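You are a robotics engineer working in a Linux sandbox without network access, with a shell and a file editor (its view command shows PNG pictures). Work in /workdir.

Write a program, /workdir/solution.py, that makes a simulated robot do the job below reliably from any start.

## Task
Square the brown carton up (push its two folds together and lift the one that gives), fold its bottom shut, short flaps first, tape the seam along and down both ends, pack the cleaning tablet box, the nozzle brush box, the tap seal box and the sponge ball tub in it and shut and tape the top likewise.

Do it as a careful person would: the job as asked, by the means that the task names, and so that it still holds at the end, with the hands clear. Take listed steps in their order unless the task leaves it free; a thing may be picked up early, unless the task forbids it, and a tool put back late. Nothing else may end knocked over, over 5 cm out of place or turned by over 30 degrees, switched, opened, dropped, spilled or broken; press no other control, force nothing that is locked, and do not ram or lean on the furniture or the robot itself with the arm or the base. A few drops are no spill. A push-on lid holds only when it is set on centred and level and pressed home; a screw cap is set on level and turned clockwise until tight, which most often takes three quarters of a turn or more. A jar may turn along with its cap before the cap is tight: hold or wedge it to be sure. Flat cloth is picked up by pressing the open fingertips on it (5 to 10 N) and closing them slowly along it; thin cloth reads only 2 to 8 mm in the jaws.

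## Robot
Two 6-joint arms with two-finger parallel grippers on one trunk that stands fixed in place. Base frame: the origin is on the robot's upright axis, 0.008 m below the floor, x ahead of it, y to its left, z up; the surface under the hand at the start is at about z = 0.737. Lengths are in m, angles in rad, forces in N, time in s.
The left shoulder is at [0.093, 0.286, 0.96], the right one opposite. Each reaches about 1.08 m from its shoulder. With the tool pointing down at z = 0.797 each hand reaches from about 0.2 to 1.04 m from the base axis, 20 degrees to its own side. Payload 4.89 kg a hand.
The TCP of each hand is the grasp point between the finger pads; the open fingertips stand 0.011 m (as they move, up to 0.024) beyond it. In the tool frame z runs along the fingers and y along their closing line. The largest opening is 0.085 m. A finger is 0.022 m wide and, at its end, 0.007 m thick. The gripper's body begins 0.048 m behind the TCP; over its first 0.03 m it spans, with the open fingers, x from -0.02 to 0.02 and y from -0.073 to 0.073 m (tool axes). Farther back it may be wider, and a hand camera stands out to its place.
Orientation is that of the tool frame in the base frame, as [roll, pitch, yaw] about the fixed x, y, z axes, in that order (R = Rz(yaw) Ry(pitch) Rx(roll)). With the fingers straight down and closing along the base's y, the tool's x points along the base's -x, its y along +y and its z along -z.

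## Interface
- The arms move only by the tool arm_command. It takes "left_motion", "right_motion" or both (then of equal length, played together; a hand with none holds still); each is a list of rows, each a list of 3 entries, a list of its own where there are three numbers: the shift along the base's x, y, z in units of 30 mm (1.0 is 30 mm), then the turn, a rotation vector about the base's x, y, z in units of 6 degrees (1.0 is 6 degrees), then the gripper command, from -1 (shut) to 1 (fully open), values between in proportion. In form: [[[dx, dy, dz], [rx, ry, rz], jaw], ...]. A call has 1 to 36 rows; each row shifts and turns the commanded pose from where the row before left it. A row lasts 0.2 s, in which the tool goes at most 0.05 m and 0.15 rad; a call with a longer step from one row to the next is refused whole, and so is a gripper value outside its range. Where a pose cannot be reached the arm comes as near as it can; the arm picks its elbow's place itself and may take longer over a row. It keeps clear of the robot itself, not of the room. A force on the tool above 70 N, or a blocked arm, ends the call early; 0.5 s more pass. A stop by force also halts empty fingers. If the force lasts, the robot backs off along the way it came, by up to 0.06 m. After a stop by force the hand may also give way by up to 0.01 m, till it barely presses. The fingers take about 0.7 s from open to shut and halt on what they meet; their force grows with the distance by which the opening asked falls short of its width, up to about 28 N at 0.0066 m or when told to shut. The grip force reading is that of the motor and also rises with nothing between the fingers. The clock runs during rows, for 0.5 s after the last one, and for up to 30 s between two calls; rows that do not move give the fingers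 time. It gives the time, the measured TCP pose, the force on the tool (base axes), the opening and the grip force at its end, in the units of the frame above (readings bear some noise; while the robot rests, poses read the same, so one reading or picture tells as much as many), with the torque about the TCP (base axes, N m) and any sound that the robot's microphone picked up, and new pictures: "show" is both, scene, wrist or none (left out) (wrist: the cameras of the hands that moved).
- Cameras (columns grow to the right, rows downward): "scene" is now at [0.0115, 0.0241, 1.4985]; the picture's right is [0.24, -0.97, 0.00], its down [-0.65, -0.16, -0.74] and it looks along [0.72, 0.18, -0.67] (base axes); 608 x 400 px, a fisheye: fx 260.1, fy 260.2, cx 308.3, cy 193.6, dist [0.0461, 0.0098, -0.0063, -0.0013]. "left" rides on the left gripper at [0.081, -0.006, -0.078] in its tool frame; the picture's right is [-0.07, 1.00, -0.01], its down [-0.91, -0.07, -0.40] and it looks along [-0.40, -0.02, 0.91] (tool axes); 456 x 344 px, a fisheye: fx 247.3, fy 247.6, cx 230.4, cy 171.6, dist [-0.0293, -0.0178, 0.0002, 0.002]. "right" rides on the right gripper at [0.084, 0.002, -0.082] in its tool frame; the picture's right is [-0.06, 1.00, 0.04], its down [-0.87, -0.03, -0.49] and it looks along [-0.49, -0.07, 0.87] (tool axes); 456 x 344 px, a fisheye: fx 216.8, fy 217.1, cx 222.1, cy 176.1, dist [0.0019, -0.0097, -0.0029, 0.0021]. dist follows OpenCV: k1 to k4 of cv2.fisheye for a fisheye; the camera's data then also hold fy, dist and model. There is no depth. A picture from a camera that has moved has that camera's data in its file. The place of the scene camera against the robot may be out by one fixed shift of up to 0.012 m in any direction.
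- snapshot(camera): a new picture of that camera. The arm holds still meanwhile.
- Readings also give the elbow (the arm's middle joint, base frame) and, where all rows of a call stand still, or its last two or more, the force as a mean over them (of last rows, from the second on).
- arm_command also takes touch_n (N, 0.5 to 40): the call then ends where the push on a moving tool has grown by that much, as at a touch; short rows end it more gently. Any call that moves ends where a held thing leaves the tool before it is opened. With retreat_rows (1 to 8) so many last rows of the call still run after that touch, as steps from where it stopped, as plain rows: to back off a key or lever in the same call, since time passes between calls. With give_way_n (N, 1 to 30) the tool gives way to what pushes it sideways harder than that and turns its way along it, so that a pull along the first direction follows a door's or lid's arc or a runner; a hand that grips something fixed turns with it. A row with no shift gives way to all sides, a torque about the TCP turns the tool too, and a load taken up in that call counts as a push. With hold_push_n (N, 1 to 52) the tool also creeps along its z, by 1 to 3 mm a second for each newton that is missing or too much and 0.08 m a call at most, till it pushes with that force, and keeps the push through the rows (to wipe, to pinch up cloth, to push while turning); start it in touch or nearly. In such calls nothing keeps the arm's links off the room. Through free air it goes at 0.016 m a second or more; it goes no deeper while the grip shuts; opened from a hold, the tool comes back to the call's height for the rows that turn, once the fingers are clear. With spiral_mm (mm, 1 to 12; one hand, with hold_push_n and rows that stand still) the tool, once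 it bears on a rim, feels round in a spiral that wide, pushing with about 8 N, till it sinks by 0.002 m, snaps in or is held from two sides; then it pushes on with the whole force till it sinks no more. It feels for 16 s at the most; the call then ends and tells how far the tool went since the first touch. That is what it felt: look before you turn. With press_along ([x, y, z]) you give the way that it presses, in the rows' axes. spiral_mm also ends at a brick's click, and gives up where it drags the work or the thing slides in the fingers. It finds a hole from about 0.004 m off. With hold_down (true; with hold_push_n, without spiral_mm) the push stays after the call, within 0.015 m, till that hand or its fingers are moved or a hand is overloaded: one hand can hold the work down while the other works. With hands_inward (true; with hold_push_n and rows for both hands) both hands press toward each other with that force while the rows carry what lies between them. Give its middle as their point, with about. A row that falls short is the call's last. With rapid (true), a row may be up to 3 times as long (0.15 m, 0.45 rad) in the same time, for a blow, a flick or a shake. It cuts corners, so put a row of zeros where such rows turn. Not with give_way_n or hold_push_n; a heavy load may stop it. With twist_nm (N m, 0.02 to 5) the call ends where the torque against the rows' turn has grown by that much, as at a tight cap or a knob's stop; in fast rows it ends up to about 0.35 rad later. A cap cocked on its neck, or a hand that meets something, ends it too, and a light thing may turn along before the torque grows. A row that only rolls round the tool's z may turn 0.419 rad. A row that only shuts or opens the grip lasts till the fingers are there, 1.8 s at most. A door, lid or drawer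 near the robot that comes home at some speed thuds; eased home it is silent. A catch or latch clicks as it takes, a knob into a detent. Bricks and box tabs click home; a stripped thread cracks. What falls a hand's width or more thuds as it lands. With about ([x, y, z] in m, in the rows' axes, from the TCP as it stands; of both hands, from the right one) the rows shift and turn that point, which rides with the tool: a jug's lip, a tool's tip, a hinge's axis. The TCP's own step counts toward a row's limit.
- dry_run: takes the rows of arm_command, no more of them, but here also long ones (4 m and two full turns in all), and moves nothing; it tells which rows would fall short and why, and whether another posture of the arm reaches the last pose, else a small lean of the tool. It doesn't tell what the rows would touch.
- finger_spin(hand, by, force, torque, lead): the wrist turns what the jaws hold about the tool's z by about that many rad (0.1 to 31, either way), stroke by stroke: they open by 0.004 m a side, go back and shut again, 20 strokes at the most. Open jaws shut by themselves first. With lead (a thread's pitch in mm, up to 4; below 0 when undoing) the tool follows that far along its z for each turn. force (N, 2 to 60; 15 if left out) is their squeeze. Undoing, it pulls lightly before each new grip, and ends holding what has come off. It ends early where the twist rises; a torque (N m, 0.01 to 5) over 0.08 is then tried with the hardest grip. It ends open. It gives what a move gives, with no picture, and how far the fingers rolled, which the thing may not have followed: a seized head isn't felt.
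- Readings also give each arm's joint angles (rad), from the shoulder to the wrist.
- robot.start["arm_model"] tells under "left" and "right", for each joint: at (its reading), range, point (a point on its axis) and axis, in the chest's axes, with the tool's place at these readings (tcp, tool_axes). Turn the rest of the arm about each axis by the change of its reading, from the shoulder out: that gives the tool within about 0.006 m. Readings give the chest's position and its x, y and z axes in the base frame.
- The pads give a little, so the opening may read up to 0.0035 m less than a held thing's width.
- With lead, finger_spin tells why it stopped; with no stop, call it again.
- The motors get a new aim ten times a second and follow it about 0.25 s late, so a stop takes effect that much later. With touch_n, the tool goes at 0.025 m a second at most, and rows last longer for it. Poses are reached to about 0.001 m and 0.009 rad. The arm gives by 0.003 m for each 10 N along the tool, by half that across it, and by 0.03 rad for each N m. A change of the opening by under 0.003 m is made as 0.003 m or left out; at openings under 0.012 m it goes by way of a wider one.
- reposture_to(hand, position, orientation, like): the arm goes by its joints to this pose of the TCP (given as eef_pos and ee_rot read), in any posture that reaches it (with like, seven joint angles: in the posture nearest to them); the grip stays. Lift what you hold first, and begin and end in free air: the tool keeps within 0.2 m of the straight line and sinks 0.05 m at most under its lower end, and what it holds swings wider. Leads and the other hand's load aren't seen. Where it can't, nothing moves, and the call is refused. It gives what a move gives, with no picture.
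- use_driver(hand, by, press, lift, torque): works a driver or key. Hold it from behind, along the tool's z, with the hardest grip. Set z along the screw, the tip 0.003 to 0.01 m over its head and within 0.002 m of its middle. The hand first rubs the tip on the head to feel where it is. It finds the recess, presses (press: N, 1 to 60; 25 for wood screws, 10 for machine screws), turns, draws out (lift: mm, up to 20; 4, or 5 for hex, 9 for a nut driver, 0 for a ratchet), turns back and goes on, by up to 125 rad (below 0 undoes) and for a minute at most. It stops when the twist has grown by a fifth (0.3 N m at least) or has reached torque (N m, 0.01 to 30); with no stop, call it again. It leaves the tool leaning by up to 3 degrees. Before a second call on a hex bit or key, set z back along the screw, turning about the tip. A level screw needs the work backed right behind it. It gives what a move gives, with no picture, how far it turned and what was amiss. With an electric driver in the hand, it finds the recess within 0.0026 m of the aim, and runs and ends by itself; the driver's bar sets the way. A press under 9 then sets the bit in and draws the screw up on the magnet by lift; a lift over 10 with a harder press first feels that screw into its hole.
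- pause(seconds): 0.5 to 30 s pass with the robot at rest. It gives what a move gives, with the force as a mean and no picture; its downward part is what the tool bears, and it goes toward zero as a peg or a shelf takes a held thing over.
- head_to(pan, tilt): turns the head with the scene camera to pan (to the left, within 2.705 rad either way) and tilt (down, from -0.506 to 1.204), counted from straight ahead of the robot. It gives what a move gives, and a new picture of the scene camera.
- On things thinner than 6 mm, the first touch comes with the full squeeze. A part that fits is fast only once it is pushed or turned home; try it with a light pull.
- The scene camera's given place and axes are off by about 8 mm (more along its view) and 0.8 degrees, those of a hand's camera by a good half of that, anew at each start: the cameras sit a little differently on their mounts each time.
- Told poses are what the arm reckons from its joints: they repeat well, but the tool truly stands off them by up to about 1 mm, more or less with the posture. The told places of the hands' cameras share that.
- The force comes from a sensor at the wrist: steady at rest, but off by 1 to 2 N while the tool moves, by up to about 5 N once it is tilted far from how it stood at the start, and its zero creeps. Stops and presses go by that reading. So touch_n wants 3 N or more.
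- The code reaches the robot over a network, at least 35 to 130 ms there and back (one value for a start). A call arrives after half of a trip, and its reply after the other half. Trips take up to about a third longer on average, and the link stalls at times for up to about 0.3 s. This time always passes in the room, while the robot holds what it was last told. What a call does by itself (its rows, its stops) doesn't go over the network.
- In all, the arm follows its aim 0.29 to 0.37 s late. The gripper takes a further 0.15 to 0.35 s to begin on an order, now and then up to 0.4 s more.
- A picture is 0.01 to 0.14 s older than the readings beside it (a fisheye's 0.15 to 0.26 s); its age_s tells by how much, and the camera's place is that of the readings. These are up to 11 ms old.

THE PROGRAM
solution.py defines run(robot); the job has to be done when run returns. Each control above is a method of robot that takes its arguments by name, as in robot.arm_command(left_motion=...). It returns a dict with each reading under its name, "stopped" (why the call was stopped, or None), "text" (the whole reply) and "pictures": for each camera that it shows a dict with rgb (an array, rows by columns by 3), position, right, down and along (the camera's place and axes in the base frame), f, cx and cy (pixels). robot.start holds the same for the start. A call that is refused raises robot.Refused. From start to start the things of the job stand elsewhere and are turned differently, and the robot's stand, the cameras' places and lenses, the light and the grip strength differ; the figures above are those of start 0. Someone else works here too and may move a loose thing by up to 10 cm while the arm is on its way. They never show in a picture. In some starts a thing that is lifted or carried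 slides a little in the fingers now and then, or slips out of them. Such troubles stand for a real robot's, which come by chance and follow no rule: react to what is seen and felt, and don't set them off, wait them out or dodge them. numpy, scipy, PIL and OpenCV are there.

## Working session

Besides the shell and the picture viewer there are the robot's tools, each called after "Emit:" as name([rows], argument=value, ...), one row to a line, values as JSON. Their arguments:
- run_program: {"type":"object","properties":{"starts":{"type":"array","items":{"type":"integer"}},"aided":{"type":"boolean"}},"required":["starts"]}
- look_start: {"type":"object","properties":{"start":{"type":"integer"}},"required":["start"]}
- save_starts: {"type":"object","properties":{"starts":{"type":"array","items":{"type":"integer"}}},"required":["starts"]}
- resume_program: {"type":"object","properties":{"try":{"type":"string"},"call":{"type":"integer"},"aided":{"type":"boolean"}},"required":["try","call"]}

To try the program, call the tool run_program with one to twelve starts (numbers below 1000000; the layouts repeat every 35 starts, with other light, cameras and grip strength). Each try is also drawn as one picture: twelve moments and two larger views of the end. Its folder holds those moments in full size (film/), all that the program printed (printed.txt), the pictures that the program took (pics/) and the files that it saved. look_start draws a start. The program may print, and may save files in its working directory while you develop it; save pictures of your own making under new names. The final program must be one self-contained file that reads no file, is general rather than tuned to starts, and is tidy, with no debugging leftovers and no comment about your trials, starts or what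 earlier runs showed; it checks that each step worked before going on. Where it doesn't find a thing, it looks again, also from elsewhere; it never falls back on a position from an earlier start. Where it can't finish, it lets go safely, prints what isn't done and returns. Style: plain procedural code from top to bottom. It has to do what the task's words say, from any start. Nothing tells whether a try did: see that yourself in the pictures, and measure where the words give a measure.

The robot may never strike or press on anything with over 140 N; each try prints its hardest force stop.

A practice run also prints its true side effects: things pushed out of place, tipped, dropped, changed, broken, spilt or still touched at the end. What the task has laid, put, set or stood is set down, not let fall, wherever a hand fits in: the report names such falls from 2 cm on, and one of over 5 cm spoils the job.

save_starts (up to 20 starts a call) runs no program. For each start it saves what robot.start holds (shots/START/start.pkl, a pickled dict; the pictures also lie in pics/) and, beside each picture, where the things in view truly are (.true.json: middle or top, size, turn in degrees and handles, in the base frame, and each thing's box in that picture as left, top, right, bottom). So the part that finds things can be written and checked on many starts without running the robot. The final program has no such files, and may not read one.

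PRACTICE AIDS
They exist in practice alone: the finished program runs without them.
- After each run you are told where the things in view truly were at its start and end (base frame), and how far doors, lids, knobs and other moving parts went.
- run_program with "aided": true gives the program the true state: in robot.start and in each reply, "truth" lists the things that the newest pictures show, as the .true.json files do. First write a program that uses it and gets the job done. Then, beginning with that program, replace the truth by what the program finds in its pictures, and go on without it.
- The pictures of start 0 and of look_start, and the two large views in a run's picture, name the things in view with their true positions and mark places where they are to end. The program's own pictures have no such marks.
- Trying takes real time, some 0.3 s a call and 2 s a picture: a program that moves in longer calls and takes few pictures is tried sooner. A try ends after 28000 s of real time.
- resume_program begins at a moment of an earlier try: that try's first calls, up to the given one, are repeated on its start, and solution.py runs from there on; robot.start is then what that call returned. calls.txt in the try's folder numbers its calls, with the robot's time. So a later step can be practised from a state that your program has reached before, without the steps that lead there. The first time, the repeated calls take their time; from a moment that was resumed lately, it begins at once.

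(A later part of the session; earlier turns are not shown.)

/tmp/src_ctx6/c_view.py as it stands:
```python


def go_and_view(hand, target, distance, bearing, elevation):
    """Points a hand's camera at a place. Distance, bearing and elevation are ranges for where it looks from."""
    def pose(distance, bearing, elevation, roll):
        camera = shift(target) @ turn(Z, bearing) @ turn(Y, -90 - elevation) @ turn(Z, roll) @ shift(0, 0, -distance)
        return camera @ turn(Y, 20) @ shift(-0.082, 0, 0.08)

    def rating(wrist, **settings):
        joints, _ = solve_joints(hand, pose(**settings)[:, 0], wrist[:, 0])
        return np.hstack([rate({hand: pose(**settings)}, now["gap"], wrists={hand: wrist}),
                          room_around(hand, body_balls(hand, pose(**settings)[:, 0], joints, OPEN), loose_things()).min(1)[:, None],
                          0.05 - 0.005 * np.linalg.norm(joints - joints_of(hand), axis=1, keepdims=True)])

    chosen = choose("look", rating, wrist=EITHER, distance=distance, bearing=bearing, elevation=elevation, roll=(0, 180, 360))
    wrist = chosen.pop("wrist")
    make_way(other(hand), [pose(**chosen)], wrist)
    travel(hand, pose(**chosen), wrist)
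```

```bash
cd /workdir; ls runs/103_start245 runs/103_start245/film; sed -n '185,235p' runs/103_start245/calls.txt | cut -c1-330
```

```text
runs/103_start245:
calls.txt
film
film.png
pics
printed.txt
solution.py

runs/103_start245/film:
00_0s.png
01_25s.png
02_61s.png
03_112s.png
04_189s.png
05_256s.png
06_330s.png
07_401s.png
08_490s.png
09_536s.png
10_602s.png
11_663s.png
185 540.1 s arm_command
186 541.2 s pause
187 544.6 s arm_command
188 545.7 s pause
189 547.6 s arm_command
190 548.7 s pause
191 550.4 s arm_command
192 551.5 s arm_command
193 559.7 s arm_command
194 562.1 s arm_command
195 563.6 s arm_command
196 571.6 s arm_command
197 575.5 s arm_command
198 577.9 s arm_command
199 579.2 s arm_command
200 587.4 s arm_command
201 592.7 s arm_command
202 594.8 s arm_command
203 595.7 s arm_command
204 597.5 s arm_command
205 598.4 s arm_command
206 600.6 s arm_command
207 601.7 s pause
208 601.8 s snapshot
209 608.7 s arm_command
210 609.8 s pause
211 609.9 s snapshot
212 618.1 s arm_command
213 623.5 s arm_command
214 624.6 s pause
215 624.7 s snapshot
216 629.9 s arm_command
217 630.8 s arm_command
218 632.6 s arm_command
219 633.5 s arm_command
220 637.3 s arm_command
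221 638.3 s arm_command
222 640.0 s arm_command
223 641.0 s arm_command
224 644.9 s arm_command
225 645.9 s arm_command
226 647.6 s arm_command
227 648.6 s arm_command
228 652.3 s arm_command
229 653.2 s arm_command
230 654.8 s arm_command
231 655.7 s arm_command
232 659.3 s arm_command
233 660.2 s arm_command
234 662.2 s arm_command
235 663.1 s arm_command
```

```bash
cd /workdir; cat src/e_turn.py; cat dev/pm.py; ls runs/103_start245/pics | tail -20
```

```text
# ---------------------------------------------------------------- squaring

SQUARING = dict(twist=EITHER, camera=EITHER, sway=(0, 0, 30))
BY_FLAP = dict(roll=EITHER, about=EITHER, along=(-0.04, 0, 0.04), slant=(-50, 0, 50))


def lifting_hand(place, angle, push, clear, twist, camera, sway):
    """The open right hand with one finger at the fold that gives and the other one clear above the upper wall."""
    lean, spin = 14, np.interp(angle, [14, 38], [90, 0])
    z = 2 * BOARD + WIDTH * sin(angle) + clear - OPEN * sin(lean) + 0.016 * sin(sway) * cos(spin)
    below = BOARD + WIDTH * sin(angle) - BOARD * cos(angle) - z
    x = (np.interp(angle, [20, 80], [-WIDTH / 2, 0]) + LENGTH / 2 + WIDTH * cos(angle) + BOARD * sin(angle) - push
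         + FINGERTIPS[0] * sin(spin) - below * np.minimum(sin(lean) / cos(lean) * cos(spin), cos(angle) / sin(angle)))
    finger = shift(x, -0.015 * sin(spin), z) @ turn(X, -twist * sway) @ turn(Z, twist * spin)
    return place @ fingertips_at(finger @ shift(OPEN / 2 * vec(-cos(lean), 0, sin(lean))), lean, 0, 90 * camera, OPEN)


def stopping_hand(place, angle, push, rise):
    """The left hand with the sides of its fingers against the fold that stays on the table."""
    lean, up = np.interp(angle, [55, 102], [3, 26]), np.interp(angle, [65, 90], [0, 0.05])
    x = np.interp(angle, [20, 80], [-WIDTH / 2, 0]) - LENGTH / 2 - BOARD * sin(angle) + up * cos(angle) + push
    z = 0.0005 + 2 * FINGERTIPS[0] * sin(np.minimum(lean, 13)) + up * sin(angle) + rise
    return place @ fingertips_at(shift(x, 0, z), -lean, 0, 180, 0.05) @ shift(FINGERTIPS[0], 0, 0)


def squaring_routes(place, **settings):
    """Both hands come down (2 poses), push and lift (5) and open the carton (13).

    The right one goes on to bend it past square (4) and comes back (6)."""
    opening_up = np.r_[np.linspace(18, 38, 5), np.linspace(46, 102, 8)]
    angle = np.r_[2, 2, 2, 4.3, 4.3, 7, 14, opening_up, 111, 119, 127, 135.5, 128, 118, 106, 96, 88, 85]
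    push = np.r_[-10, -10, 4, 4, 14, 13, 6, np.interp(opening_up, [14, 40], [5, 1]), [-2] * 10] / 1000
    clear = np.r_[100, [11.5] * 5, 9, np.interp(opening_up, [14, 45, 92, 102], [9, 4, 2, -3]),
                  [-1] * 4, 0, 0, 1, 4, 10, 60] / 1000
    left = stopping_hand(place, np.r_[angle[:20], 102, 102],
                         np.r_[push[:20], -0.02, -0.07], np.r_[0.09, [0] * 19, 0.01, 0.14])
    return {"left": left, "right": lifting_hand(place, angle, push, clear, **settings)}


def rate_squaring(place, twist, camera, sway, side, **by_flap):
    """Rates squaring the carton at a place, and taking it from there to stand it up."""
    routes, gaps = squaring_routes(place, twist=twist, camera=camera, sway=sway), {"left": 0.05, "right": OPEN}
    moments = [0, 1, 6, 8, 9, 10, 11, 14, 17, 19]
    standing = flap_grip_and_goal(with_folds(0, 90), BOTTOM, True, **by_flap)
    together = {"left": routes["left"][..., moments + [20, 21], :, :], "right": routes["right"][:, moments + [19, 19]]}
    taking = rate_move(side, place @ shift(0, 0, HALF[2]), *standing, 0.04)
    return np.hstack([rate(together, gaps), rate({"right": routes["right"][:, [23, 29]]}, gaps),
                      np.maximum(taking / 2 + 0.02, ROOM_NEEDED)])


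def slide_flat_carton():
    """Draws the flat carton with two fingertips to where both hands have room to square it."""
    x, y, yaw, height = table_place("carton")
    balls = balls_for(*now["things"]["carton"][1][0], 0.012) * vec(1, 1, 0, 0.7)
    balls = balls[(np.abs(balls[:, :2]) > 0.95 * balls[:, :2].max(0)).any(1)][::2]

    def rate_place(x, y, yaw, **settings):
        return np.hstack([rate_squaring(on_table(x, y, yaw), **settings),
                          room_along(sliding("carton", x, y, yaw), balls)])

    def routes(across, **leans):
        return {hand: dragging(way @ turn(Z, across), vec(0.105 * side, 0, height),
                               *(leans[hand + part] for part in LEANING))
                for hand, side in SIDE.items()}

    with leaving_out("carton"):
        goal, _ = search(rate_place, x=(0.1, x, 0.3), y=(0.3, y, 0.52), yaw=(-112, -90, -68),
                         side=EITHER, **SQUARING, **BY_FLAP)
        way = sliding("carton", goal["x"], goal["y"], goal["yaw"])
        chosen = choose("slide the carton", lambda **settings: rate(routes(**settings), dict.fromkeys(HANDS, 0)),
                        across=(-60, 0, 60), **{hand + part: span for hand in HANDS for part, span in LEANING.items()})
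    drag("carton", routes(**chosen), 10)
    note_slid("carton", way)


def square_up():
    """Pushes the two folds together, lifts the one that gives and bends the corners on until they stay square."""
    def plan():
        place = on_table(*table_place("carton")[:3])
        with leaving_out("carton"):
            chosen, spare = search(lambda **settings: rate_squaring(place, **settings),
                                   side=EITHER, **SQUARING, **BY_FLAP)
        return squaring_routes(place, **{name: chosen[name] for name in SQUARING}), spare

    if folds(0) > 10:
        see("carton", *[with_folds(0, angle) for angle in (2, 30, 60)])
    if abs(folds(0) - 90) < 15:
        return
    for wanted in (0.028, 0.018):
        if abs(wrap(table_place("carton")[2] + 90)) > 28 or plan()[1] < wanted:
            slide_flat_carton()
    routes, spare = plan()
    if spare < ROOM_NEEDED:
        raise RuntimeError("there is no room to square the carton")
    now["gap"].update(left=0.05, right=OPEN)
    left, right = arrive("carton", routes).values()
    for first, last, speed in ((0, 2, 0.06), (2, 5, 0.03), (5, 7, 0.015)):
        play({"left": left[first:last], "right": right[first:last]}, speed)
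    if play({"left": left[7:12], "right": right[7:12]}, speed=0.06, touch_n=20):
        play({"left": left[[1, 0]], "right": right[[1, 0]]}, speed=0.04)
        raise RuntimeError("the fold does not give")
    play({"left": left[12:20], "right": right[12:20]}, speed=0.06)
    play({"left": left[20:]})
    note_folds(0, 102)
    make_way("left", right[20:24])
    play({"right": right[20:24]}, speed=0.06)
    now["robot"].pause(seconds=12)
    play({"right": right[24:]}, speed=0.06)
    note_folds(0, 92)
    note("carton", on_table(*table_place("carton")[:3], HALF[2]))
    see("carton")
    if abs(folds(0) - 90) > 15:
        raise RuntimeError("the carton does not stay square")


# ---------------------------------------------------------------- turning the carton

def flap_grip_and_goal(angles, end, back, roll, about, along, slant):
    """A grip on the front or back flap of one end of the carton, and its pose at the work place with that end up."""
    hinge = carton_boards(angles)[0][3 + flaps(end, True)][int(back)]
    height = (-end * corners(model_of("carton", angles))[..., 1]).max()
    return (hinge @ shift(along, FLAP - 0.006, 0) @ turn(Z, slant) @ frame((0, 0, 0), -Y, X) @ turn(Z, 90 - 90 * roll),
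            now["stand"] @ turn(Z, 90 - 90 * about) @ shift(0, 0, height) @ turn(X, 90 * end))


def carry_to_stand(end):
    """Takes the lying carton by the upper long flap of one end and stands it at the work place with that end up."""
    balls = balls_for(*now["things"]["carton"][1][0], 0.025)

    def grip_and_goal(**settings):
        return flap_grip_and_goal(now["shapes"]["carton"], end, place_of("carton")[2, 2] > 0, **settings)

    def rate_place(x, y, yaw, side, **settings):
        way = sliding("carton", x, y, yaw)
        way = way @ inverse(way[:, :1]) @ place_of("carton")
        return np.hstack([rate_move(side, way[:, -1:], *grip_and_goal(**settings), 0.04), room_along(way, balls)])

    hand, grip, goal, spare = plan_move("carton", grip_and_goal, 0.04, **BY_FLAP)
    if spare < ROOM_NEEDED:
        x, y, yaw, _ = table_place("carton")
        with leaving_out("carton"):
            handy, _ = search(rate_place, x=(0.1, x, 0.3), y=(0.3, y, 0.52), yaw=yaw + vec(-40, 0, 40),
                              side=EITHER, **BY_FLAP)
        slide_carton(on_table(handy["x"], handy["y"], handy["yaw"]), 0.02)
        hand, grip, goal, spare = plan_move("carton", grip_and_goal, 0.04, **BY_FLAP)
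    if spare < ROOM_NEEDED:
        raise RuntimeError("there is no room to stand the carton up")
    make_way(other(hand), [place_of("carton") @ grip @ STAND_OFF, goal @ grip @ STAND_OFF])
    take("carton", hand, grip, 0.04, BOARD, balls)
    put(goal)
    see("carton")


def clamp_and_move(way, tipped):
    """Both hands clamp the carton's ends and take the line between them along a way, tipping it by these angles."""
    moments = [0, 0, *range(len(way)), -1, -1]
    way, tipped = shift(0, 0, np.r_[0.09, np.zeros(len(way) + 2), 0.1]) @ way[moments], tipped[moments]
    apart = np.r_[0.02, 0.02, [-0.003] * (len(way) - 4), 0.02, 0.02]
    spans = {"_rock": (-60, -tipped[-1] / 3, 30), "_lean": (20, 25, 60), "_camera": EITHER}

    def routes(**settings):
        poses = {}
        for hand, side in SIDE.items():
            rock, lean, camera = (settings[hand + part] for part in spans)
            point = way @ shift(side * (HALF[0] + apart + FINGERTIPS[0] * cos(lean)), 0, 0)
            poses[hand] = fingertips_at(point, side * lean, rock + np.minimum(tipped, 55),
                                        90 - 90 * side * camera, 0.01)
        return poses

    def rating(**settings):
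        return rate(routes(**settings), now["gap"],
                    work=[(way @ turn(X, -tipped) @ clamped, *now["things"]["carton"][1][0])])

    now["gap"].update(left=0.01, right=0.01)
    clamped = inverse(way[1]) @ place_of("carton")
    with leaving_out("carton"):
        chosen = choose("clamp the carton", rating,
                        **{hand + part: span for hand in HANDS for part, span in spans.items()})
    play(arrive("carton", routes(**chosen)), speed=0.05, spin=0.3)
    note("carton", way[-2] @ turn(X, -tipped[-1]) @ clamped)
    see("carton")


def lay_down():
    """Tips the carton off its flaps onto its side; past its balance, the table turns it between the fingers."""
    angles = vec(0, 0, 20, 38, 55, 66, 78, 90)
    z = 0.115 * cos(angles) + HALF[2] * sin(angles) + vec(0, 0.012, 0.012, 0.01, 0, 0, 0, -0.002)
    y = np.interp(angles, [0, 55, 66, 90], [0, -0.04, -0.018, -0.015])
    clamp_and_move(lid_frame() @ shift(0, y, z - HALF[1] - SHUT), angles)


def slide_carton(goal, tolerance=0.012):
    """Slides the squared carton to a place on the table, unless it is there."""
    def middle():
        return lid_frame() @ shift(0, 0, -SHUT)

    goal = goal @ shift(0, 0, table_place("carton")[3]) @ turn(Z, 180 * (goal[:3, 0] @ middle()[:3, 0] < 0))
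    for distance in (tolerance, 2 * tolerance):
        if not lies_near(middle(), goal, distance, 400 * tolerance):
            clamp_and_move(np.array([blend(middle(), goal, share) for share in np.linspace(0, 1, 5)]), np.zeros(5))
    if not lies_near(middle(), goal, 0.025, 8):
        raise RuntimeError("the carton does not stand where it should")


def stand_up(end, tolerance=0.012):
    """Sees to it that the carton stands at the work place with this end up."""
    if place_of("carton")[2, 1] * end < -0.9:
        slide_carton(now["stand"])
        lay_down()
    if place_of("carton")[2, 1] * end < 0.9:
        carry_to_stand(end)
    if place_of("carton")[2, 1] * end < 0.9:
        raise RuntimeError("the carton has fallen over")
    slide_carton(now["stand"], tolerance)
# pm.py RUN name... -> montage of pics (by index in the sorted list, or a:b ranges)
import sys, glob, cv2, numpy as np, os
d = sorted(glob.glob('/workdir/runs/%s*' % sys.argv[1]))[0]; F = sorted(glob.glob(d + '/pics/*.png')); ims = []
if len(sys.argv) == 2: print(len(F), ' '.join('%d%s' % (i, os.path.basename(f).split('_')[1][0]) for i, f in enumerate(F))); sys.exit()
for a in sys.argv[2:]:
    for i in (range(*map(int, a.split(':'))) if ':' in a else [int(a)]):
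        im = cv2.imread(F[i]); im = cv2.resize(im[60:300, 150:468] if 'scene' in F[i] else im, (380, 287), interpolation=cv2.INTER_AREA if 'scene' not in F[i] else cv2.INTER_CUBIC)
        cv2.putText(im, '%d%s' % (i % len(F), os.path.basename(F[i]).split('_')[1][0]), (4, 22), 0, .7, (255, 255, 0), 2); ims.append(im)
c = min(4, len(ims)); ims += [0 * ims[0]] * (-len(ims) % c)
cv2.imwrite('/workdir/dev/v.png', np.vstack([np.hstack(ims[i:i + c]) for i in range(0, len(ims), c)]))
198_left.json
198_left.png
203_scene.json
203_scene.png
204_left.json
204_left.png
205_right.json
205_right.png
208_scene.json
208_scene.png
209_left.json
209_left.png
210_right.json
210_right.png
237_scene.json
237_scene.png
240_scene.json
240_scene.png
244_right.json
244_right.png
```

```bash
cd /workdir; python3 -c "
import cv2,numpy as np
d='runs/103_start245/film/'
ims=[cv2.imread(d+f) for f in ('08_490s.png','09_536s.png','10_602s.png','11_663s.png')]
print(ims[0].shape)
h,w=ims[0].shape[:2]
ims=[cv2.resize(i[int(h*.2):int(h*.85),int(w*.28):int(w*.75)],(640,580),interpolation=cv2.INTER_CUBIC) for i in ims]
cv2.imwrite('dev/v.png',np.vstack([np.hstack(ims[:2]),np.hstack(ims[2:])]))
"; cat dev/hy.py; cat dev/st.sh; cat dev/x50.py; cat dev/mk.sh
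```

```text
(400, 640, 3)

# vision-driven run that only logs against the truth
import traceback
LOOKS = [0]; STRICT = False; QUIET = .0125
def true_carton():
    K, th = true_K(); B = K @ shift(.075 * cos(th), 0, .0035 + .075 * sin(th)); f = now['shapes']['carton'].copy(); f[0] = th
    for i, k in enumerate('%s %s flap' % (w, e) for e in ('bottom', 'top') for w in ('left', 'right', 'front', 'back')):
        if k in TRUTH and TRUTH[k]['n'] == now['robot'].n: f[i + 1] = TRUTH[k]['now']
    return B, f
def off(a, b):
    d, r = step_between(a, b); return '(%.0f %.0f %.0f|%.0f)' % (*(d * 1000), np.degrees(np.linalg.norm(r)))
_take = take_pictures
def take_pictures(*cameras):
    n0 = now['robot'].n; P = _take(*cameras); n = now['robot'].n
    for t in TRUTH.values():
        if t['n'] > n0: t['n'] = n
    LOOKS[0] += 1; f = sys._getframe(1)
    dump('look%03d.pkl' % LOOKS[0], what=f.f_locals.get('name', f.f_code.co_name), shapes=f.f_locals.get('shapes', ()), pose=f.f_locals.get('pose'), truth={k: t for k, t in TRUTH.items() if t['n'] == n}, by=' '.join(sys._getframe(i).f_code.co_name for i in (1, 2, 3)),
         pictures={p['camera']: dict({k: v for k, v in p.items() if k not in ('tones', 'balls')}, rgb=cv2.imencode('.png', p['rgb'])[1]) for p in P})
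    return P
def versus(name, pose):
    try:
        if name == 'carton': P, f = true_carton(); e = np.abs(f - now['shapes'][name]).max()
        else:
            P = true_things({k: t for k, t in TRUTH.items() if t['n'] == now['robot'].n or name in GOODS or 'stand' not in now})[name][0]; e = 0
            if name == TUB or name == 'gun' and now['held']: P[:3, :3] = pose[:3, :3]
            if name in GOODS and P[:3, 0] @ pose[:3, 0] < 0: P = P @ turn(Z, 180)
    except Exception: return ''
    return ('' if lies_near(P, pose, .004, 2.5) else ' ERR' + off(P, pose)) + (' fold%.0f' % e if e > 7 else '')
_track = track
def track(name, pictures, *a):
    old = now['things'].get(name); ok = _track(name, pictures, *a); msg = ''
    if ok and old and name != 'leaflet' and not lies_near(old[0], place_of(name), .012, 6): msg += ' moved' + off(old[0], place_of(name))
    if ok and len(pictures) > 1 and ('stand' in now or len(pictures) > 3): msg += versus(name, place_of(name))
    if msg or now['support'] < .5: print('  L%d %s %.2f%s' % (LOOKS[0], name[:3], now['support'], msg))
    return ok
_sot = see_off_table
def see_off_table(name, pose, hand):
    P = _sot(name, pose, hand); msg = '' if P is None else versus(name, P) + ('' if lies_near(P, pose, .005, 3) else ' slid' + off(pose, P))
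    if msg or now['support'] < .5: print('  L%d off-table %s %.2f%s' % (LOOKS[0], name[:3], now['support'], msg))
    return P
_cal = calibrate
def calibrate(*a):
    try: _cal(*a)
    finally:
        s = sorted(map(tuple, now['support'])); now['support'] = 0
        if s[1][1] < .62 or s[1][0] - s[0][0] < .08: print('cal', *np.ravel(s), end=' ')
_see = see
def see(name, *shapes):
    if np.size(now.get('support', 0)) > 2: print('  tape', *np.sort(now['support'])[[0, 1, 8]].round(2), 'rip', now['heard'].count('rip'), 'snap', now['heard'].count('snap')); now['heard'] = ''
    _see(name, *shapes)
_steps = steps
def steps():
    def wrapped(i, name, step):
        def f():
            now['reading'] = now['robot'].pause(seconds=.5)
            if i not in DONE: dump('s%d.pkl' % i, step=i); print('S%d@%d' % (i, now['robot'].n), end=' '); DONE.add(i)
            try: step()
            except Exception as e:
                print('[%d] L%d' % (now['robot'].n, LOOKS[0]), '/'.join(f.name for f in traceback.extract_tb(e.__traceback__)[1:]), end=' '); raise
            if i == 0: print('table %.4f' % now['table'][2, 3], end=' ')
        return name, f
    return [wrapped(i, *s) for i, s in enumerate(_steps())][FIRST[0]:globals().get('LAST', 99)]
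DONE = set(); FIRST = [0]; _begin = begin
def begin(robot):
    _begin(Spy(robot))
    if 'STATE' in globals():
        import base64, zlib
        n, extra = pickle.loads(zlib.decompress(base64.b64decode(STATE))); n.pop('reading'); now.update({'doubt': 0, **n}); FIRST[0] = extra['step']
#!/bin/bash
# usage: st.sh run name -> dev/state.py and the call number to resume from
cd /workdir; python3 - "$@" <<'P'
import sys, glob, base64, zlib, pickle
d = glob.glob('runs/%s*' % sys.argv[1])[0]; n, x = pickle.load(open(glob.glob(d + '/**/%s.pkl' % sys.argv[2], recursive=True)[0], 'rb'))
x.pop('pictures', 0); x.setdefault('step', int(sys.argv[3]) if len(sys.argv) > 3 else 0)
open('dev/state.py', 'w').write('STATE = %r\n' % base64.b64encode(zlib.compress(pickle.dumps((n, x)))).decode())
t = n['reading']['clock']
print(d, min((abs(float(l.split()[1]) - t), l) for l in open(d + '/calls.txt') if 'pause' in l)[1])
P

STRICT=False; QUIET=.012; LIFT=%s
def see(name,*a):
    now['robot'].snapshot(camera='right'); now['robot'].snapshot(camera='left'); note('gun', true_things()['gun'][0]); print('gun', np.round(table_place('gun'),3), 'nose', apply(inverse(now['table'])@place_of('gun'),ROLLER))
_p2=play
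def play(routes,*a,**k):
    if k.get('speed')==.025:
        (h,r),=routes.items(); f=feel(h); r=shift(0,0,LIFT-.001)@r; print('F0',f)
        for P in fill_in(now['aim'],{h:r},.012,.06)[h]:
            _p2({h:[P]},speed=.025,spin=.2); print((force(h)).round(0),end='')
        return False
    return _p2(routes,*a,**k)
def run(robot):
    robot=setup(robot,243); now['doubt']=0; note('leaflet',on_table(.5,.42,0)); now['things']['x']=(on_table(.18,.47,0),[(vec(-.08,-.12,0),vec(.08,.12,.11))])
    see('gun'); G=inverse(now['table'])@shift(.378,-.204,.752)@turn(Z,-5)
    try: slide_gun(G[0,3],G[1,3],heading(G[:3,0]))
    except RuntimeError as e: print(e)
#!/bin/bash
# usage: mk.sh exp.py  -> solution.py from core + debug + experiment
cd /workdir; cat src/[a-z]_*.py dev/dbg.py "$@" > solution.py; python3 -m py_compile solution.py
```

View /workdir/dev/v.png

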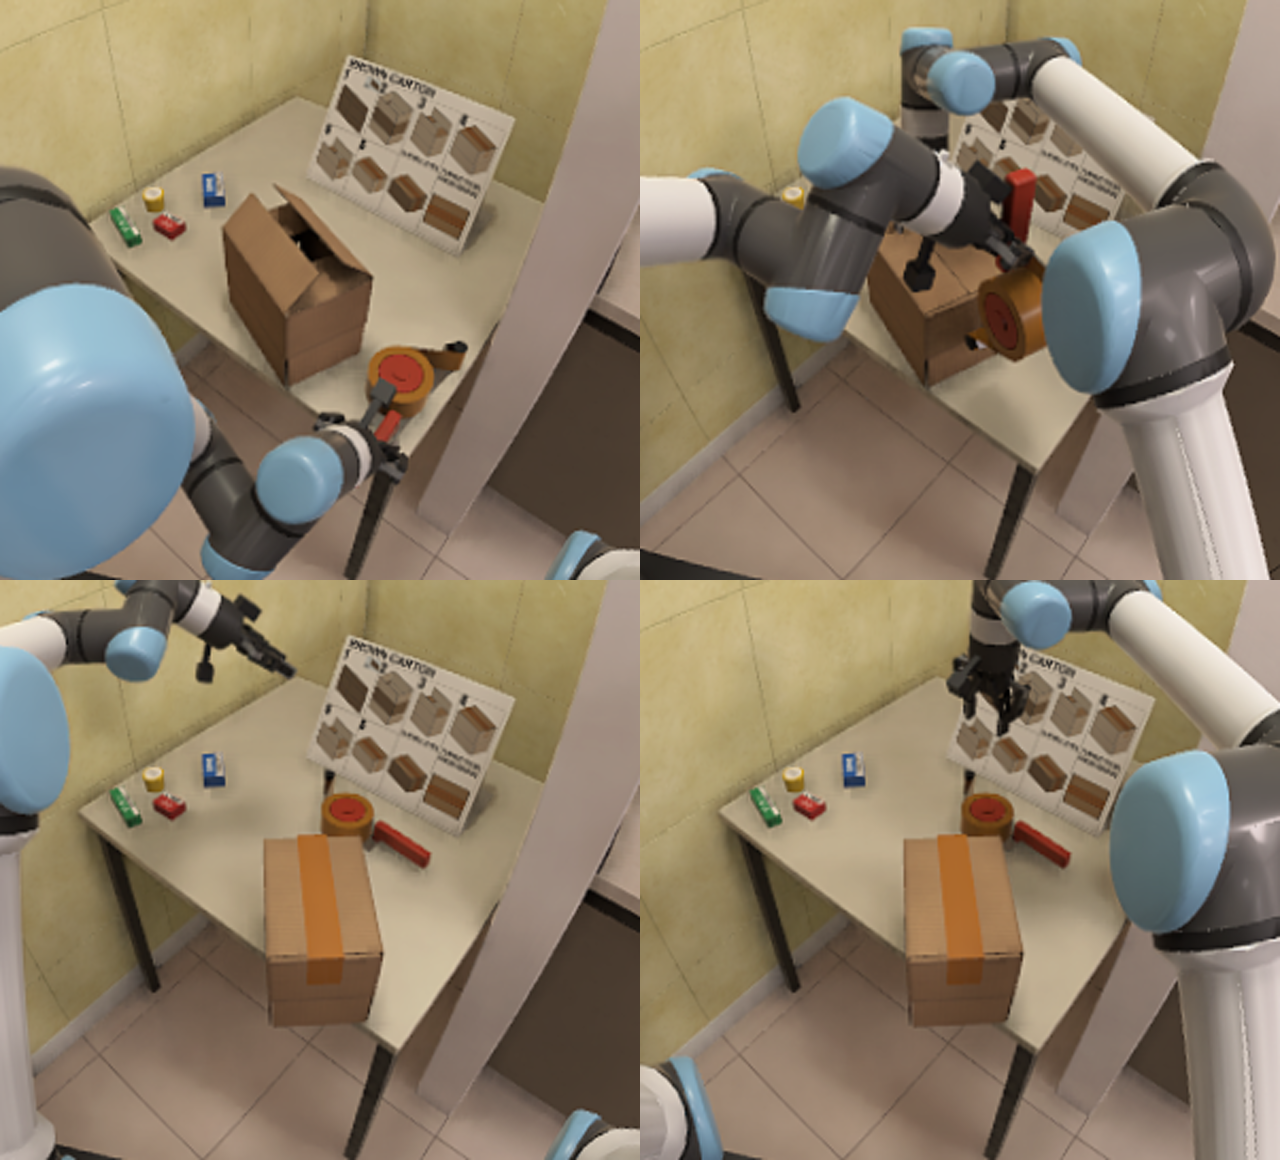

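```bash
cd /workdir; cat > dev/ends.py <<'E'
import cv2,numpy as np,glob,sys
ims=[]
for d in sorted(glob.glob('/workdir/runs/%s_start*'%sys.argv[1])):
    i=cv2.imread(sorted(glob.glob(d+'/film/*.png'))[-1]); h,w=i.shape[:2]
    i=cv2.resize(i[int(h*.25):int(h*.8),int(w*.3):int(w*.72)],(350,286),interpolation=cv2.INTER_CUBIC); cv2.putText(i,d[-3:],(4,22),0,.7,(255,255,0),2); ims.append(i)
ims+=[0*ims[0]]*(-len(ims)%4)
cv2.imwrite('/workdir/dev/v.png',np.vstack([np.hstack(ims[i:i+4]) for i in range(0,len(ims),4)]))
E
python3 dev/ends.py 103; cat src/c_view.py; cat dev/dbg.py
```

```text
def calibrate(pictures, cameras, height_spread=0.0):
    """Fits how these cameras sit on their mounts, together with the flat carton's place, way round and height."""
    def mounts(values):
        return {**now["mounts"], **{camera: nudge(values[6 * k + 4:]) for k, camera in enumerate(cameras)}}

    def carton(values):
        return shift(0, 0, values[3]) @ slid(place_of("carton"), values)

    def as_seen(values, picture):
        return inverse(picture["told"] @ mounts(values)[picture["camera"]]) @ carton(values) @ model

    def fit_from(values):
        for scale, free in ((2, 0), (1, 1), (0.5, 1)):
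            spreads = np.r_[scale * vec(0.008, 0.008, 1.5, height_spread), free * mount_spreads]
            change, support = fit(pictures, lambda v, picture: as_seen(values + v, picture), spreads, scenery)
            values = values + change
        return support[4:].mean(), support[4:].reshape(-1, 6).mean(1).min(), values

    model, scenery = model_of("carton", now["shapes"]["carton"]), room_model(now["table"] @ shift(0, 0, -0.03))
    mount_spreads = np.repeat([(0.01, 0.011) if camera == "scene" else (0.005, 0.006) for camera in cameras], 3)
    fits = [fit_from(np.r_[0, 0, yaw, 0, 0 * mount_spreads]) for yaw in (0, 180)]
    now["support"] = [np.round(found[:2], 2) for found in fits]
    _, weakest, values = max(fits, key=lambda found: found[0])
    if weakest < BORNE_OUT:
        raise RuntimeError("the pictures do not agree on the carton")
    now["mounts"], now["table"] = mounts(values), shift(0, 0, values[3]) @ now["table"]
    note("carton", carton(values))


# ---------------------------------------------------------------- looking

def go_and_view(hands, target, **ranges):
    """Points the camera of one of these hands at a place. Returns that hand.

    The ranges are for the distance, bearing and elevation that it looks from, and for the way that the hand faces."""
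    def pose(distance, bearing, elevation, facing):
        camera = shift(target) @ turn(Z, bearing) @ turn(Y, -90 - elevation) @ turn(Z, bearing - facing)
        return camera @ shift(0, 0, -distance) @ turn(Y, 20) @ shift(-0.082, 0, 0.08)

    def rating(hand, poses):
        joints, _ = solve_joints(hand, poses[:, 0])
        room = room_around(hand, body_balls(hand, poses[:, 0], joints, OPEN), loose_things()).min(1, keepdims=True)
        return np.hstack([rate({hand: poses}, now["gap"]), room - 0.015,
                          0.05 - 0.005 * np.linalg.norm(joints - joints_of(hand), axis=1, keepdims=True)])

    plans = {hand: search(lambda **settings: rating(hand, pose(**settings)), **ranges) for hand in hands}
    hand = max(hands, key=lambda hand: plans[hand][1])
    chosen, spare = plans[hand]
    if spare < ROOM_NEEDED:
        raise RuntimeError("there is no room to take a look")
    make_way(other(hand), [pose(**chosen)])
    travel(hand, pose(**chosen))
    return hand


def feel_table():
    """Finds the table's height by touching the flat carton on it."""
    height = table_place("carton")[3]
    spot = apply(place_of("carton"), vec(0.02, 0, height))

    def route(spin):
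        return fingertips_at(shift(spot) @ shift(0, 0, vec(0.06, 0.02, -0.025)), 0, 0, spin)

    now["gap"]["left"] = 0
    with leaving_out("carton"):
        poses = route(**choose("touch the carton", lambda spin: rate({"left": route(spin)[:, :2]}, now["gap"]),
                               spin=(-180, 0, 180)))
    poses = arrive("carton", {"left": poses})["left"]
    play({"left": poses[:2]}, speed=0.05)
    free = feel("left")
    if not play({"left": poses[2:]}, speed=0.007, touch_n=4):
        raise RuntimeError("the left hand does not meet the carton")
    press("left", -Z, 4, 0.0003, free, 0.006)
    rise = shift(0, 0, measured("left")[2, 3] - fingertip(0) - 2 * height - now["table"][2, 3])
    now["table"] = rise @ now["table"]
    note("carton", rise @ place_of("carton"))
    play({"left": poses[:1]}, speed=0.08)


def survey():
    """Finds the table, the cameras' true places and all the things."""
    find_table()
    now["things"] = {"leaflet": (on_table(0.6, 0.42, 0), [(vec(-0.2, -0.33, 0), vec(0.15, 0.33, 0.27))])}
    if box_distance(standing_balls("right")[0], *furniture()[1]).min() < 0.12:
        play({"right": [shift(now["table"][:3, :3] @ vec(-0.08, 0.08, 0)) @ aim("right")]})
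    pictures = clear_view()
    if not find("carton", pictures, 0.6 * BORNE_OUT):
        search_for("carton", BORNE_OUT / 2)
    for hand in HANDS:
        for facing, distance in ((-110, 0.27), (0, 0.42), (110, 0.27)):
            facing = SIDE[hand] * (facing - 90)
            go_and_view([hand], place_of("carton")[:3, 3], distance=distance + vec(-0.05, 0, 0.05),
                        elevation=(55, 65, 85), bearing=facing + vec(90, 180, 270), facing=facing + vec(-30, 0, 30))
            pictures += take_pictures(hand)
        if hand == "left":
            calibrate(pictures, ("scene", "left"), 0.006)
            fit_table(pictures, [now["table"]])
            feel_table()
    pictures[:1] = clear_view()
    calibrate(pictures, CAMERAS)
    fit_table(pictures, [now["table"]])
    now["doubt"] = 0
    find_leaflet(pictures)
    for name in ("gun", *GOODS):
        if not find(name, pictures):
            search_for(name)
    now["gun's place"] = table_place("gun")[:3]


def clear_view():
    """Takes both hands off the table. Returns a picture of the scene."""
    for hand in HANDS:
        make_way(hand, [aim(other(hand))])
    return take_pictures("scene")


def search_for(name, needed=BORNE_OUT):
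    """Looks for a thing with head and hand: where its colours show, then all over the table. Returns the pictures."""
    for spot in (None, (0.2, 0.6), (0.2, 0.25), (0.35, 0.6), (0.35, 0.25)):
        pictures = clear_view()
        evidence = cv2.GaussianBlur(colour_map(name, pictures, [0.015]), (0, 0), 4 if name in GOODS else 10)
        x, y = spot or np.clip(TABLE_GRID.reshape(-1, 3)[evidence.argmax(), :2], (0.05, 0.15), (0.35, 0.7))
        hand = go_and_view(HANDS, apply(now["table"], vec(x, y, 0)),
                           distance=(0.38 if name == "carton" else 0.25, 0.38, 0.5),
                           elevation=(50, 75, 90), bearing=(0, 180, 360), facing=(-180, 0, 180))
        pictures += take_pictures(hand)
        if find(name, pictures, needed):
            return pictures
    raise RuntimeError(f"the {name} is nowhere to be seen")


def see(name, *shapes):
    """Sees anew where a thing is and what shape it has, which may also be about one of these."""
    near = [hand for hand in HANDS if np.linalg.norm(aim(hand)[:3, 3] - place_of(name)[:3, 3]) < 0.4]
    pictures, shapes = take_pictures("scene", *near), (now["shapes"][name], *shapes)
    guesses = [(place_of(name), shape) for shape in shapes]
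    if not track(name, pictures, guesses + (guess_anew(name, pictures) if name in GOODS else [])):
        if now["held"]:
            raise RuntimeError(f"the {name} has moved")
        pictures = search_for(name)
        track(name, pictures, [(place_of(name), shape) for shape in shapes])


def see_off_table(name, pose, hand):
    """Where a thing is that should be at this pose near a hand, or None if it is not there."""
    model = model_of(name, now["shapes"][name])
    values, support = fit(take_pictures(hand), lambda v, picture: into_camera(picture) @ pose @ nudge(v) @ model,
                          np.repeat([0.005, 0.05], 3), scenery_for(name))
    now["support"] = support[:2].min()
    return pose @ nudge(values) if support[:2].min() > 0.7 * BORNE_OUT else None

# ---------------------------------------------------------------- development helpers
import pickle, time, re
np.set_printoptions(precision=4, suppress=True, linewidth=200)
TRUTH = {}
LOG = []
class Spy:
    def __init__(s, r):
        s.r = r; s.start = r.start; s.Refused = r.Refused; s.n = 0; s.note(r.start)
    def note(s, o):
        for t in o.get('truth') or []:
            TRUTH[t['name'].replace('brown carton ', '')] = dict(t, n=s.n)
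    def __getattr__(s, k):
        f = getattr(s.r, k)
        def g(**kw):
            o = f(**kw); s.n += 1; s.note(o); now['heard'] = now.get('heard', '') + ''.join(re.findall('heard:.*', o['text']))
            if o.get('stopped') and 'touch_n' not in kw and 'left the tool' not in o['stopped']: print('  [%d] STOP' % s.n, o['stopped'])
            ex = [l for l in o['text'].split('\n') if l and not l.startswith(('clock', 'left_', 'right_', 'chest', 'head', 'left joints', 'right joints', 'taken', 'stops so far', 'stopped', 'hardest'))]
            ex = [l for l in ex if set(l.replace(',', '').split()) not in ({'heard:', 'rip'}, {'heard:', 'snap'})]
            if ex and VERBOSE: print('  [%d]' % s.n, ex)
            if k == 'pause' and kw['seconds'] > 1 and 'K' in now and 'pictures' in o: st('paused'); snap('scene'); angles()
            return o
        return g
VERBOSE = True
def st(tag='', *hands):
    K = now.get('K', np.eye(4)); R = K[:3, :3]
    f = lambda v, n: ' '.join('%.*f' % (n, x) for x in v)
    print('[%d]' % now['robot'].n, tag, *['%s p(%s) e(%s) F(%s) w%.1f' % (h[0].upper(), f((inverse(K) @ measured(h))[:3, 3] * 1000, 0), f((measured(h)[:3, 3] - aim(h)[:3, 3]) @ R * 1000, 0), f(force(h) @ R, 1), opening(h) * 1000) for h in hands or HANDS])
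def snap(*cams):
    for c in cams: o = now['robot'].snapshot(camera=c)
    return o['pictures'][c]
def angles():
    n = now['robot'].n
    print('     ', *['%s%s=%.0f' % (k[0], k.split()[1][0].upper(), t['now']) for k, t in sorted(TRUTH.items(), key=lambda kv: kv[0].split()[::-1]) if 'now' in t and t['n'] == n])
def go(h, *poses, **kw):
    return play({h: list(poses)}, **kw)
_play = play
def play(routes, *a, **kw):
    if 'table' in now:
        steps = fill_in(now['aim'], {h: routes.get(h, [aim(h)]) for h in HANDS}, 0.03, 0.1); B = {}; msg = []
        for h in HANDS:
            P = np.array(steps[h]); q, left = solve_joints(h, P)
            m, r = B[h] = body_balls(h, P, q, now['gap'][h], now['load'][h])
            if h not in routes: continue
            v = dict(part=(box_distance(m, now['table'], PARTITION_LOW, PARTITION_HIGH) - r).min(), wall=(box_distance(m, *furniture()[2]) - r).min(), body=min((box_distance(m, *b) - r).min() for b in furniture()[3:]), reach=left.min(), lim=np.minimum(q - JOINT_LOW, JOINT_HIGH - q).min() / 10, sing=np.abs(q[:, 4]).min() / 10,
                     tab=(box_distance(m, now['table'], vec(0, 0, -.04), vec(.8, .84, 0)) - r)[:, r > 0.012].min() + 0.01)
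            msg += ['%s %s %.3f' % (h, k, x) for k, x in v.items() if x < dict(tab=0, lim=0, reach=0).get(k, .008)]
        d = (np.linalg.norm(B['left'][0][:, :, None] - B['right'][0][:, None], axis=-1) - B['left'][1][:, None] - B['right'][1]).min()
        if d < 0.012: msg.append('arms %.3f' % d)
        if msg and now['robot'].n > 8: print('  [%d] model:' % (now['robot'].n + 1), msg, sys._getframe(1).f_code.co_name, sys._getframe(1).f_lineno)
        if now['robot'].n > 8 and any(('part -' in m or 'wall -' in m or 'arms -' in m) and float(m.split()[-1]) < -.006 for m in msg): raise RuntimeError('model')
    why = _play(routes, *a, **kw)
    if 'leant' in now['reading']['text'] and STRICT: snap('scene'); raise RuntimeError('stop')
    return why
STRICT = True
def setup(robot, s=None):
    robot = Spy(robot); begin(robot)
    if s is not None:
        t = TABLES[str(s % 35)]; now['table'] = shift(t[:3]) @ turn(Z, math.degrees(t[3]))
    return robot
def flat_frame(s):
    top, yaw = INSIDE[str(s % 35)]
    K = shift(top) @ turn(Z, yaw) @ shift(0, 0.0445, 0); K[2, 3] = now['table'][2, 3]
    return K
def tipped(point, z, xh, gap):
    return frame(vec(*point), z, xh) @ shift(0, 0, -fingertip(gap))
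def lean(d, deg):
    return -Z * math.cos(math.radians(deg)) - unit(d) * math.sin(math.radians(deg))
TABLES = {'0': [0.3971, -0.1174, 0.737, -0.574], '1': [0.1795, -0.1913, 0.732, -0.7181], '2': [0.2553, -0.1841, 0.723, -0.5247], '3': [0.3803, -0.1112, 0.723, -0.5769], '4': [0.2602, -0.2275, 0.723, -0.7255], '5': [0.2716, -0.1065, 0.737, -0.1473], '6': [0.2298, -0.1985, 0.725, -0.9491], '7': [0.2277, -0.2143, 0.724, -0.8893], '8': [0.2347, -0.1251, 0.734, -0.753], '9': [0.1938, -0.213, 0.737, -0.763], '10': [0.286, -0.0743, 0.739, -0.0461], '11': [0.2152, -0.1882, 0.723, -0.9996], '12': [0.3216, -0.1723, 0.734, -0.6546], '13': [0.2105, -0.2098, 0.727, -1.0269], '14': [0.2708, -0.2571, 0.74, -0.7073], '15': [0.2171, -0.1781, 0.724, -0.8871], '16': [0.2946, -0.2062, 0.731, -0.8476], '17': [0.1966, -0.2346, 0.728, -0.9862], '18': [0.1642, -0.2398, 0.74, -0.9989], '19': [0.1874, -0.1153, 0.731, -0.728], '20': [0.2144, -0.2405, 0.725, -0.9378], '21': [0.2177, -0.1769, 0.724, -0.8218], '22': [0.2377, -0.3778, 0.728, -0.5292], '23': [0.2472, -0.2716, 0.723, -0.7588], '24': [0.2862, -0.1772, 0.732, -0.6731], '25': [0.2233, -0.2108, 0.728, -0.9422], '26': [0.3267, -0.1929, 0.736, -0.7019], '27': [0.2134, -0.2583, 0.724, -0.6861], '28': [0.2189, -0.1739, 0.732, -0.8191], '29': [0.2813, -0.0659, 0.726, -0.5448], '30': [0.2963, -0.2706, 0.733, -0.6729], '31': [0.2404, -0.2447, 0.731, -0.73], '32': [0.2506, -0.1781, 0.735, -0.8418], '33': [0.167, -0.163, 0.723, -0.6902], '34': [0.2711, -0.2069, 0.734, -0.5443]}
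INSIDE = {'0': ([0.724, 0.173, 0.816], -110.0), '1': ([0.545, 0.128, 0.81], -125.0), '2': ([0.699, 0.149, 0.802], -122.0), '3': ([0.704, 0.207, 0.801], -124.0), '4': ([0.669, 0.006, 0.801], -151.0), '5': ([0.588, 0.356, 0.816], -111.0), '6': ([0.709, -0.024, 0.803], -164.0), '7': ([0.745, -0.065, 0.802], -144.0), '8': ([0.646, 0.09, 0.813], -108.0), '9': ([0.604, 0.047, 0.816], -134.0), '10': ([0.436, 0.393, 0.817], -93.0), '11': ([0.736, -0.106, 0.801], -163.0), '12': ([0.686, 0.042, 0.812], -76.0), '13': ([0.664, -0.068, 0.806], -159.0), '14': ([0.676, 0.048, 0.818], -142.0), '15': ([0.622, 0.045, 0.803], -123.0), '16': ([0.73, 0.002, 0.81], -166.0), '17': ([0.634, -0.158, 0.807], -64.0), '18': ([0.636, -0.143, 0.818], -130.0), '19': ([0.628, 0.194, 0.809], -108.0), '20': ([0.583, -0.052, 0.804], -131.0), '21': ([0.671, 0.03, 0.802], -133.0), '22': ([0.518, -0.078, 0.807], -117.0), '23': ([0.705, -0.044, 0.801], -126.0), '24': ([0.661, 0.12, 0.811], -133.0), '25': ([0.687, -0.034, 0.807], -143.0), '26': ([0.707, 0.083, 0.815], -132.0), '27': ([0.547, -0.086, 0.802], -44.0), '28': ([0.683, 0.03, 0.81], -132.0), '29': ([0.63, 0.285, 0.805], -134.0), '30': ([0.668, 0.016, 0.812], -129.0), '31': ([0.592, -0.001, 0.81], -113.0), '32': ([0.698, 0.077, 0.814], -143.0), '33': ([0.67, 0.084, 0.801], 180.0), '34': ([0.637, 0.14, 0.813], -115.0)}
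GUNS = {'0': ([0.659, -0.168, 0.766], -2.0), '1': ([0.412, -0.263, 0.761], 18.0), '2': ([0.504, -0.163, 0.752], -22.0), '3': ([0.583, -0.136, 0.752], 18.0), '4': ([0.57, -0.328, 0.752], -7.0), '5': ([0.501, 0.025, 0.766], -57.0), '6': ([0.408, -0.291, 0.754], -56.0), '7': ([0.464, -0.308, 0.753], -54.0), '8': ([0.522, -0.249, 0.763], -69.0), '9': ([0.4, -0.286, 0.766], 9.0), '10': ([0.469, 0.046, 0.768], -31.0), '11': ([0.455, -0.377, 0.752], -33.0), '12': ([0.6, -0.266, 0.763], -25.0), '13': ([0.462, -0.371, 0.756], -25.0), '14': ([0.501, -0.317, 0.769], -1.0), '15': ([0.486, -0.338, 0.753], 4.0), '16': ([0.544, -0.27, 0.76], -67.0), '17': ([0.456, -0.294, 0.757], -93.0), '18': ([0.434, -0.408, 0.769], -47.0), '19': ([0.463, -0.197, 0.76], 33.0), '20': ([0.477, -0.411, 0.754], -35.0), '21': ([0.439, -0.276, 0.753], -41.0), '22': ([0.48, -0.425, 0.757], -30.0), '23': ([0.537, -0.362, 0.752], -51.0), '24': ([0.477, -0.25, 0.761], 11.0), '25': ([0.408, -0.338, 0.757], -54.0), '26': ([0.532, -0.207, 0.765], -34.0), '27': ([0.472, -0.358, 0.753], -50.0), '28': ([0.483, -0.264, 0.761], -17.0), '29': ([0.546, -0.096, 0.755], -16.0), '30': ([0.488, -0.347, 0.762], 20.0), '31': ([0.497, -0.314, 0.76], -41.0), '32': ([0.475, -0.269, 0.764], -6.0), '33': ([0.378, -0.204, 0.752], -5.0), '34': ([0.546, -0.235, 0.763], 17.0)}
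def true_K():
    """Carton frame (origin on the outer face of the front wall) from the newest truth."""
    n = max(t['n'] for t in TRUTH.values()); T = {k: t for k, t in TRUTH.items() if t['n'] == n and 'pivot' in t}
    th = next((t['now'] if k != 'back wall' else 180 - t['now'] for k, t in T.items() if 'wall' in k), 90)
    c, s = math.cos(math.radians(th)), math.sin(math.radians(th)); d = vec(c, 0, s); o = vec(0, 0, .0035); nr = vec(s, 0, -c)
    M = {'left wall': o - .11 * X + .075 * d - .00175 * nr, 'right wall': o + .11 * X + .075 * d + .00175 * nr, 'back wall': o + .15 * d + .00175 * Z, 'front wall': o / 2}
    a, b = [], []
    for k, t in T.items():
        w = k.split()
        if w[1] == 'wall': a.append(M[k]); b.append(t['centre'])
        else:
            sg = 1 if w[1] == 'top' else -1
            p = M[w[0] + ' wall'] + sg * Y * (.047 if w[0] in ('left', 'right') else .0507)
            ax = np.cross(sg * Y, {'left': nr, 'right': -nr, 'front': Z, 'back': -Z}[w[0]])
            a += [p, p + .1 * ax, p - .1 * ax]; b += [t['pivot'], vec(*t['pivot']) + .1 * vec(*t['axis']), vec(*t['pivot']) - .1 * vec(*t['axis'])]
    a, b = np.array(a), np.array(b)
    K = np.eye(4); K[:3, :3] = Rotation.align_vectors(b - b.mean(0), a - a.mean(0))[0].as_matrix(); K[:3, 3] = b.mean(0) - K[:3, :3] @ a.mean(0)
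    e = np.abs(apply(K, a) - b).max()
    if e > .003: print('true_K resid', e)
    return K, th
def table_of(s):
    t = TABLES[str(s % 35)]; return shift(t[:3]) @ turn(Z, math.degrees(t[3])) @ shift(0, -.01, 0)
_search = search; QUIET = .028
import sys
_rate_log = []
def search(rating, **ranges):
    t = time.time(); p, m = _search(rating, **ranges); now['spare'] = []
    f = sys._getframe(1)
    while f.f_code.co_name in ('choose', 'plan_move', 'plan_slide'): f = f.f_back
    what = f.f_code.co_name + ' ' + str(f.f_locals.get('name', ''))[:3]
    v = rating(**{k: np.array([[v]]) for k, v in p.items()}); LOG.append((what, m))
    if m < QUIET: print('  plan %s %.3f@%d/%d' % (what, m, v.argmin(), v.size), fmt(p) if len(p) < 11 else '', '|', ' '.join('%d%s.%s=%.3f@%d' % (i, k[0][0], k[1], v.min(), v.argmin()) for i, sp in enumerate(now['spare']) for k, v in sp.items() if m - 1e-4 < v.min() < m + .004))
    return p, m
def fmt(p): return ' '.join('%s=%.*f' % (k.replace('left_', 'l').replace('right_', 'r')[:5], 2 if abs(v) < 1 else 0, v) for k, v in p.items())
def true_things(T=None):
    out = {}
    for k, t in (T or TRUTH).items():
        if 'size' in t and 'centre' in t and k != 'brown carton':
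            P = shift(t['centre']) @ turn(Z, t['yaw']); h = vec(*t['size']) / 2
            if 'gun' in k: out['gun'] = (P, BOXES["gun"])
            else: out[k] = (P, [(-h, h)])
    out.setdefault('carton leaflet', (now['table'], [(vec(.44, .1, 0), vec(.7, .72, .27))]))
    return out
_fw = find_way
def dump(name, **extra):
    pickle.dump((dict({k: v for k, v in now.items() if k not in ('robot', 'spare')}, reading={k: v for k, v in now['reading'].items() if k != 'pictures'}), extra), open(name, 'wb'))
def find_way(hand, start, goal, boxes, margin, n):
    t = time.time(); c = _fw(hand, start, goal, boxes, margin, n)
    if c is None and margin < .03 or time.time() - t > 8:
        r = clearance(hand, np.array([start, goal]), boxes, standing_balls(other(hand)))
        print('  way', hand, margin, c and len(c), '%.1fs' % (time.time() - t), start.round(2), goal.round(2), r.min(1).round(3), r.argmin(1))
        if c is None: dump('way.pkl', args=(hand, start, goal, boxes, margin))
    return c
def mark(name, **extra):
    now['reading'] = now['robot'].pause(seconds=.5); dump(name + '.pkl', **extra); print('MARK', name, 'clock', now['reading']['clock'])
def restore(robot):
    import base64, zlib
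    robot = setup(robot); n, extra = pickle.loads(zlib.decompress(base64.b64decode(STATE))); n.pop('reading'); now.update(n); return robot, extra
```

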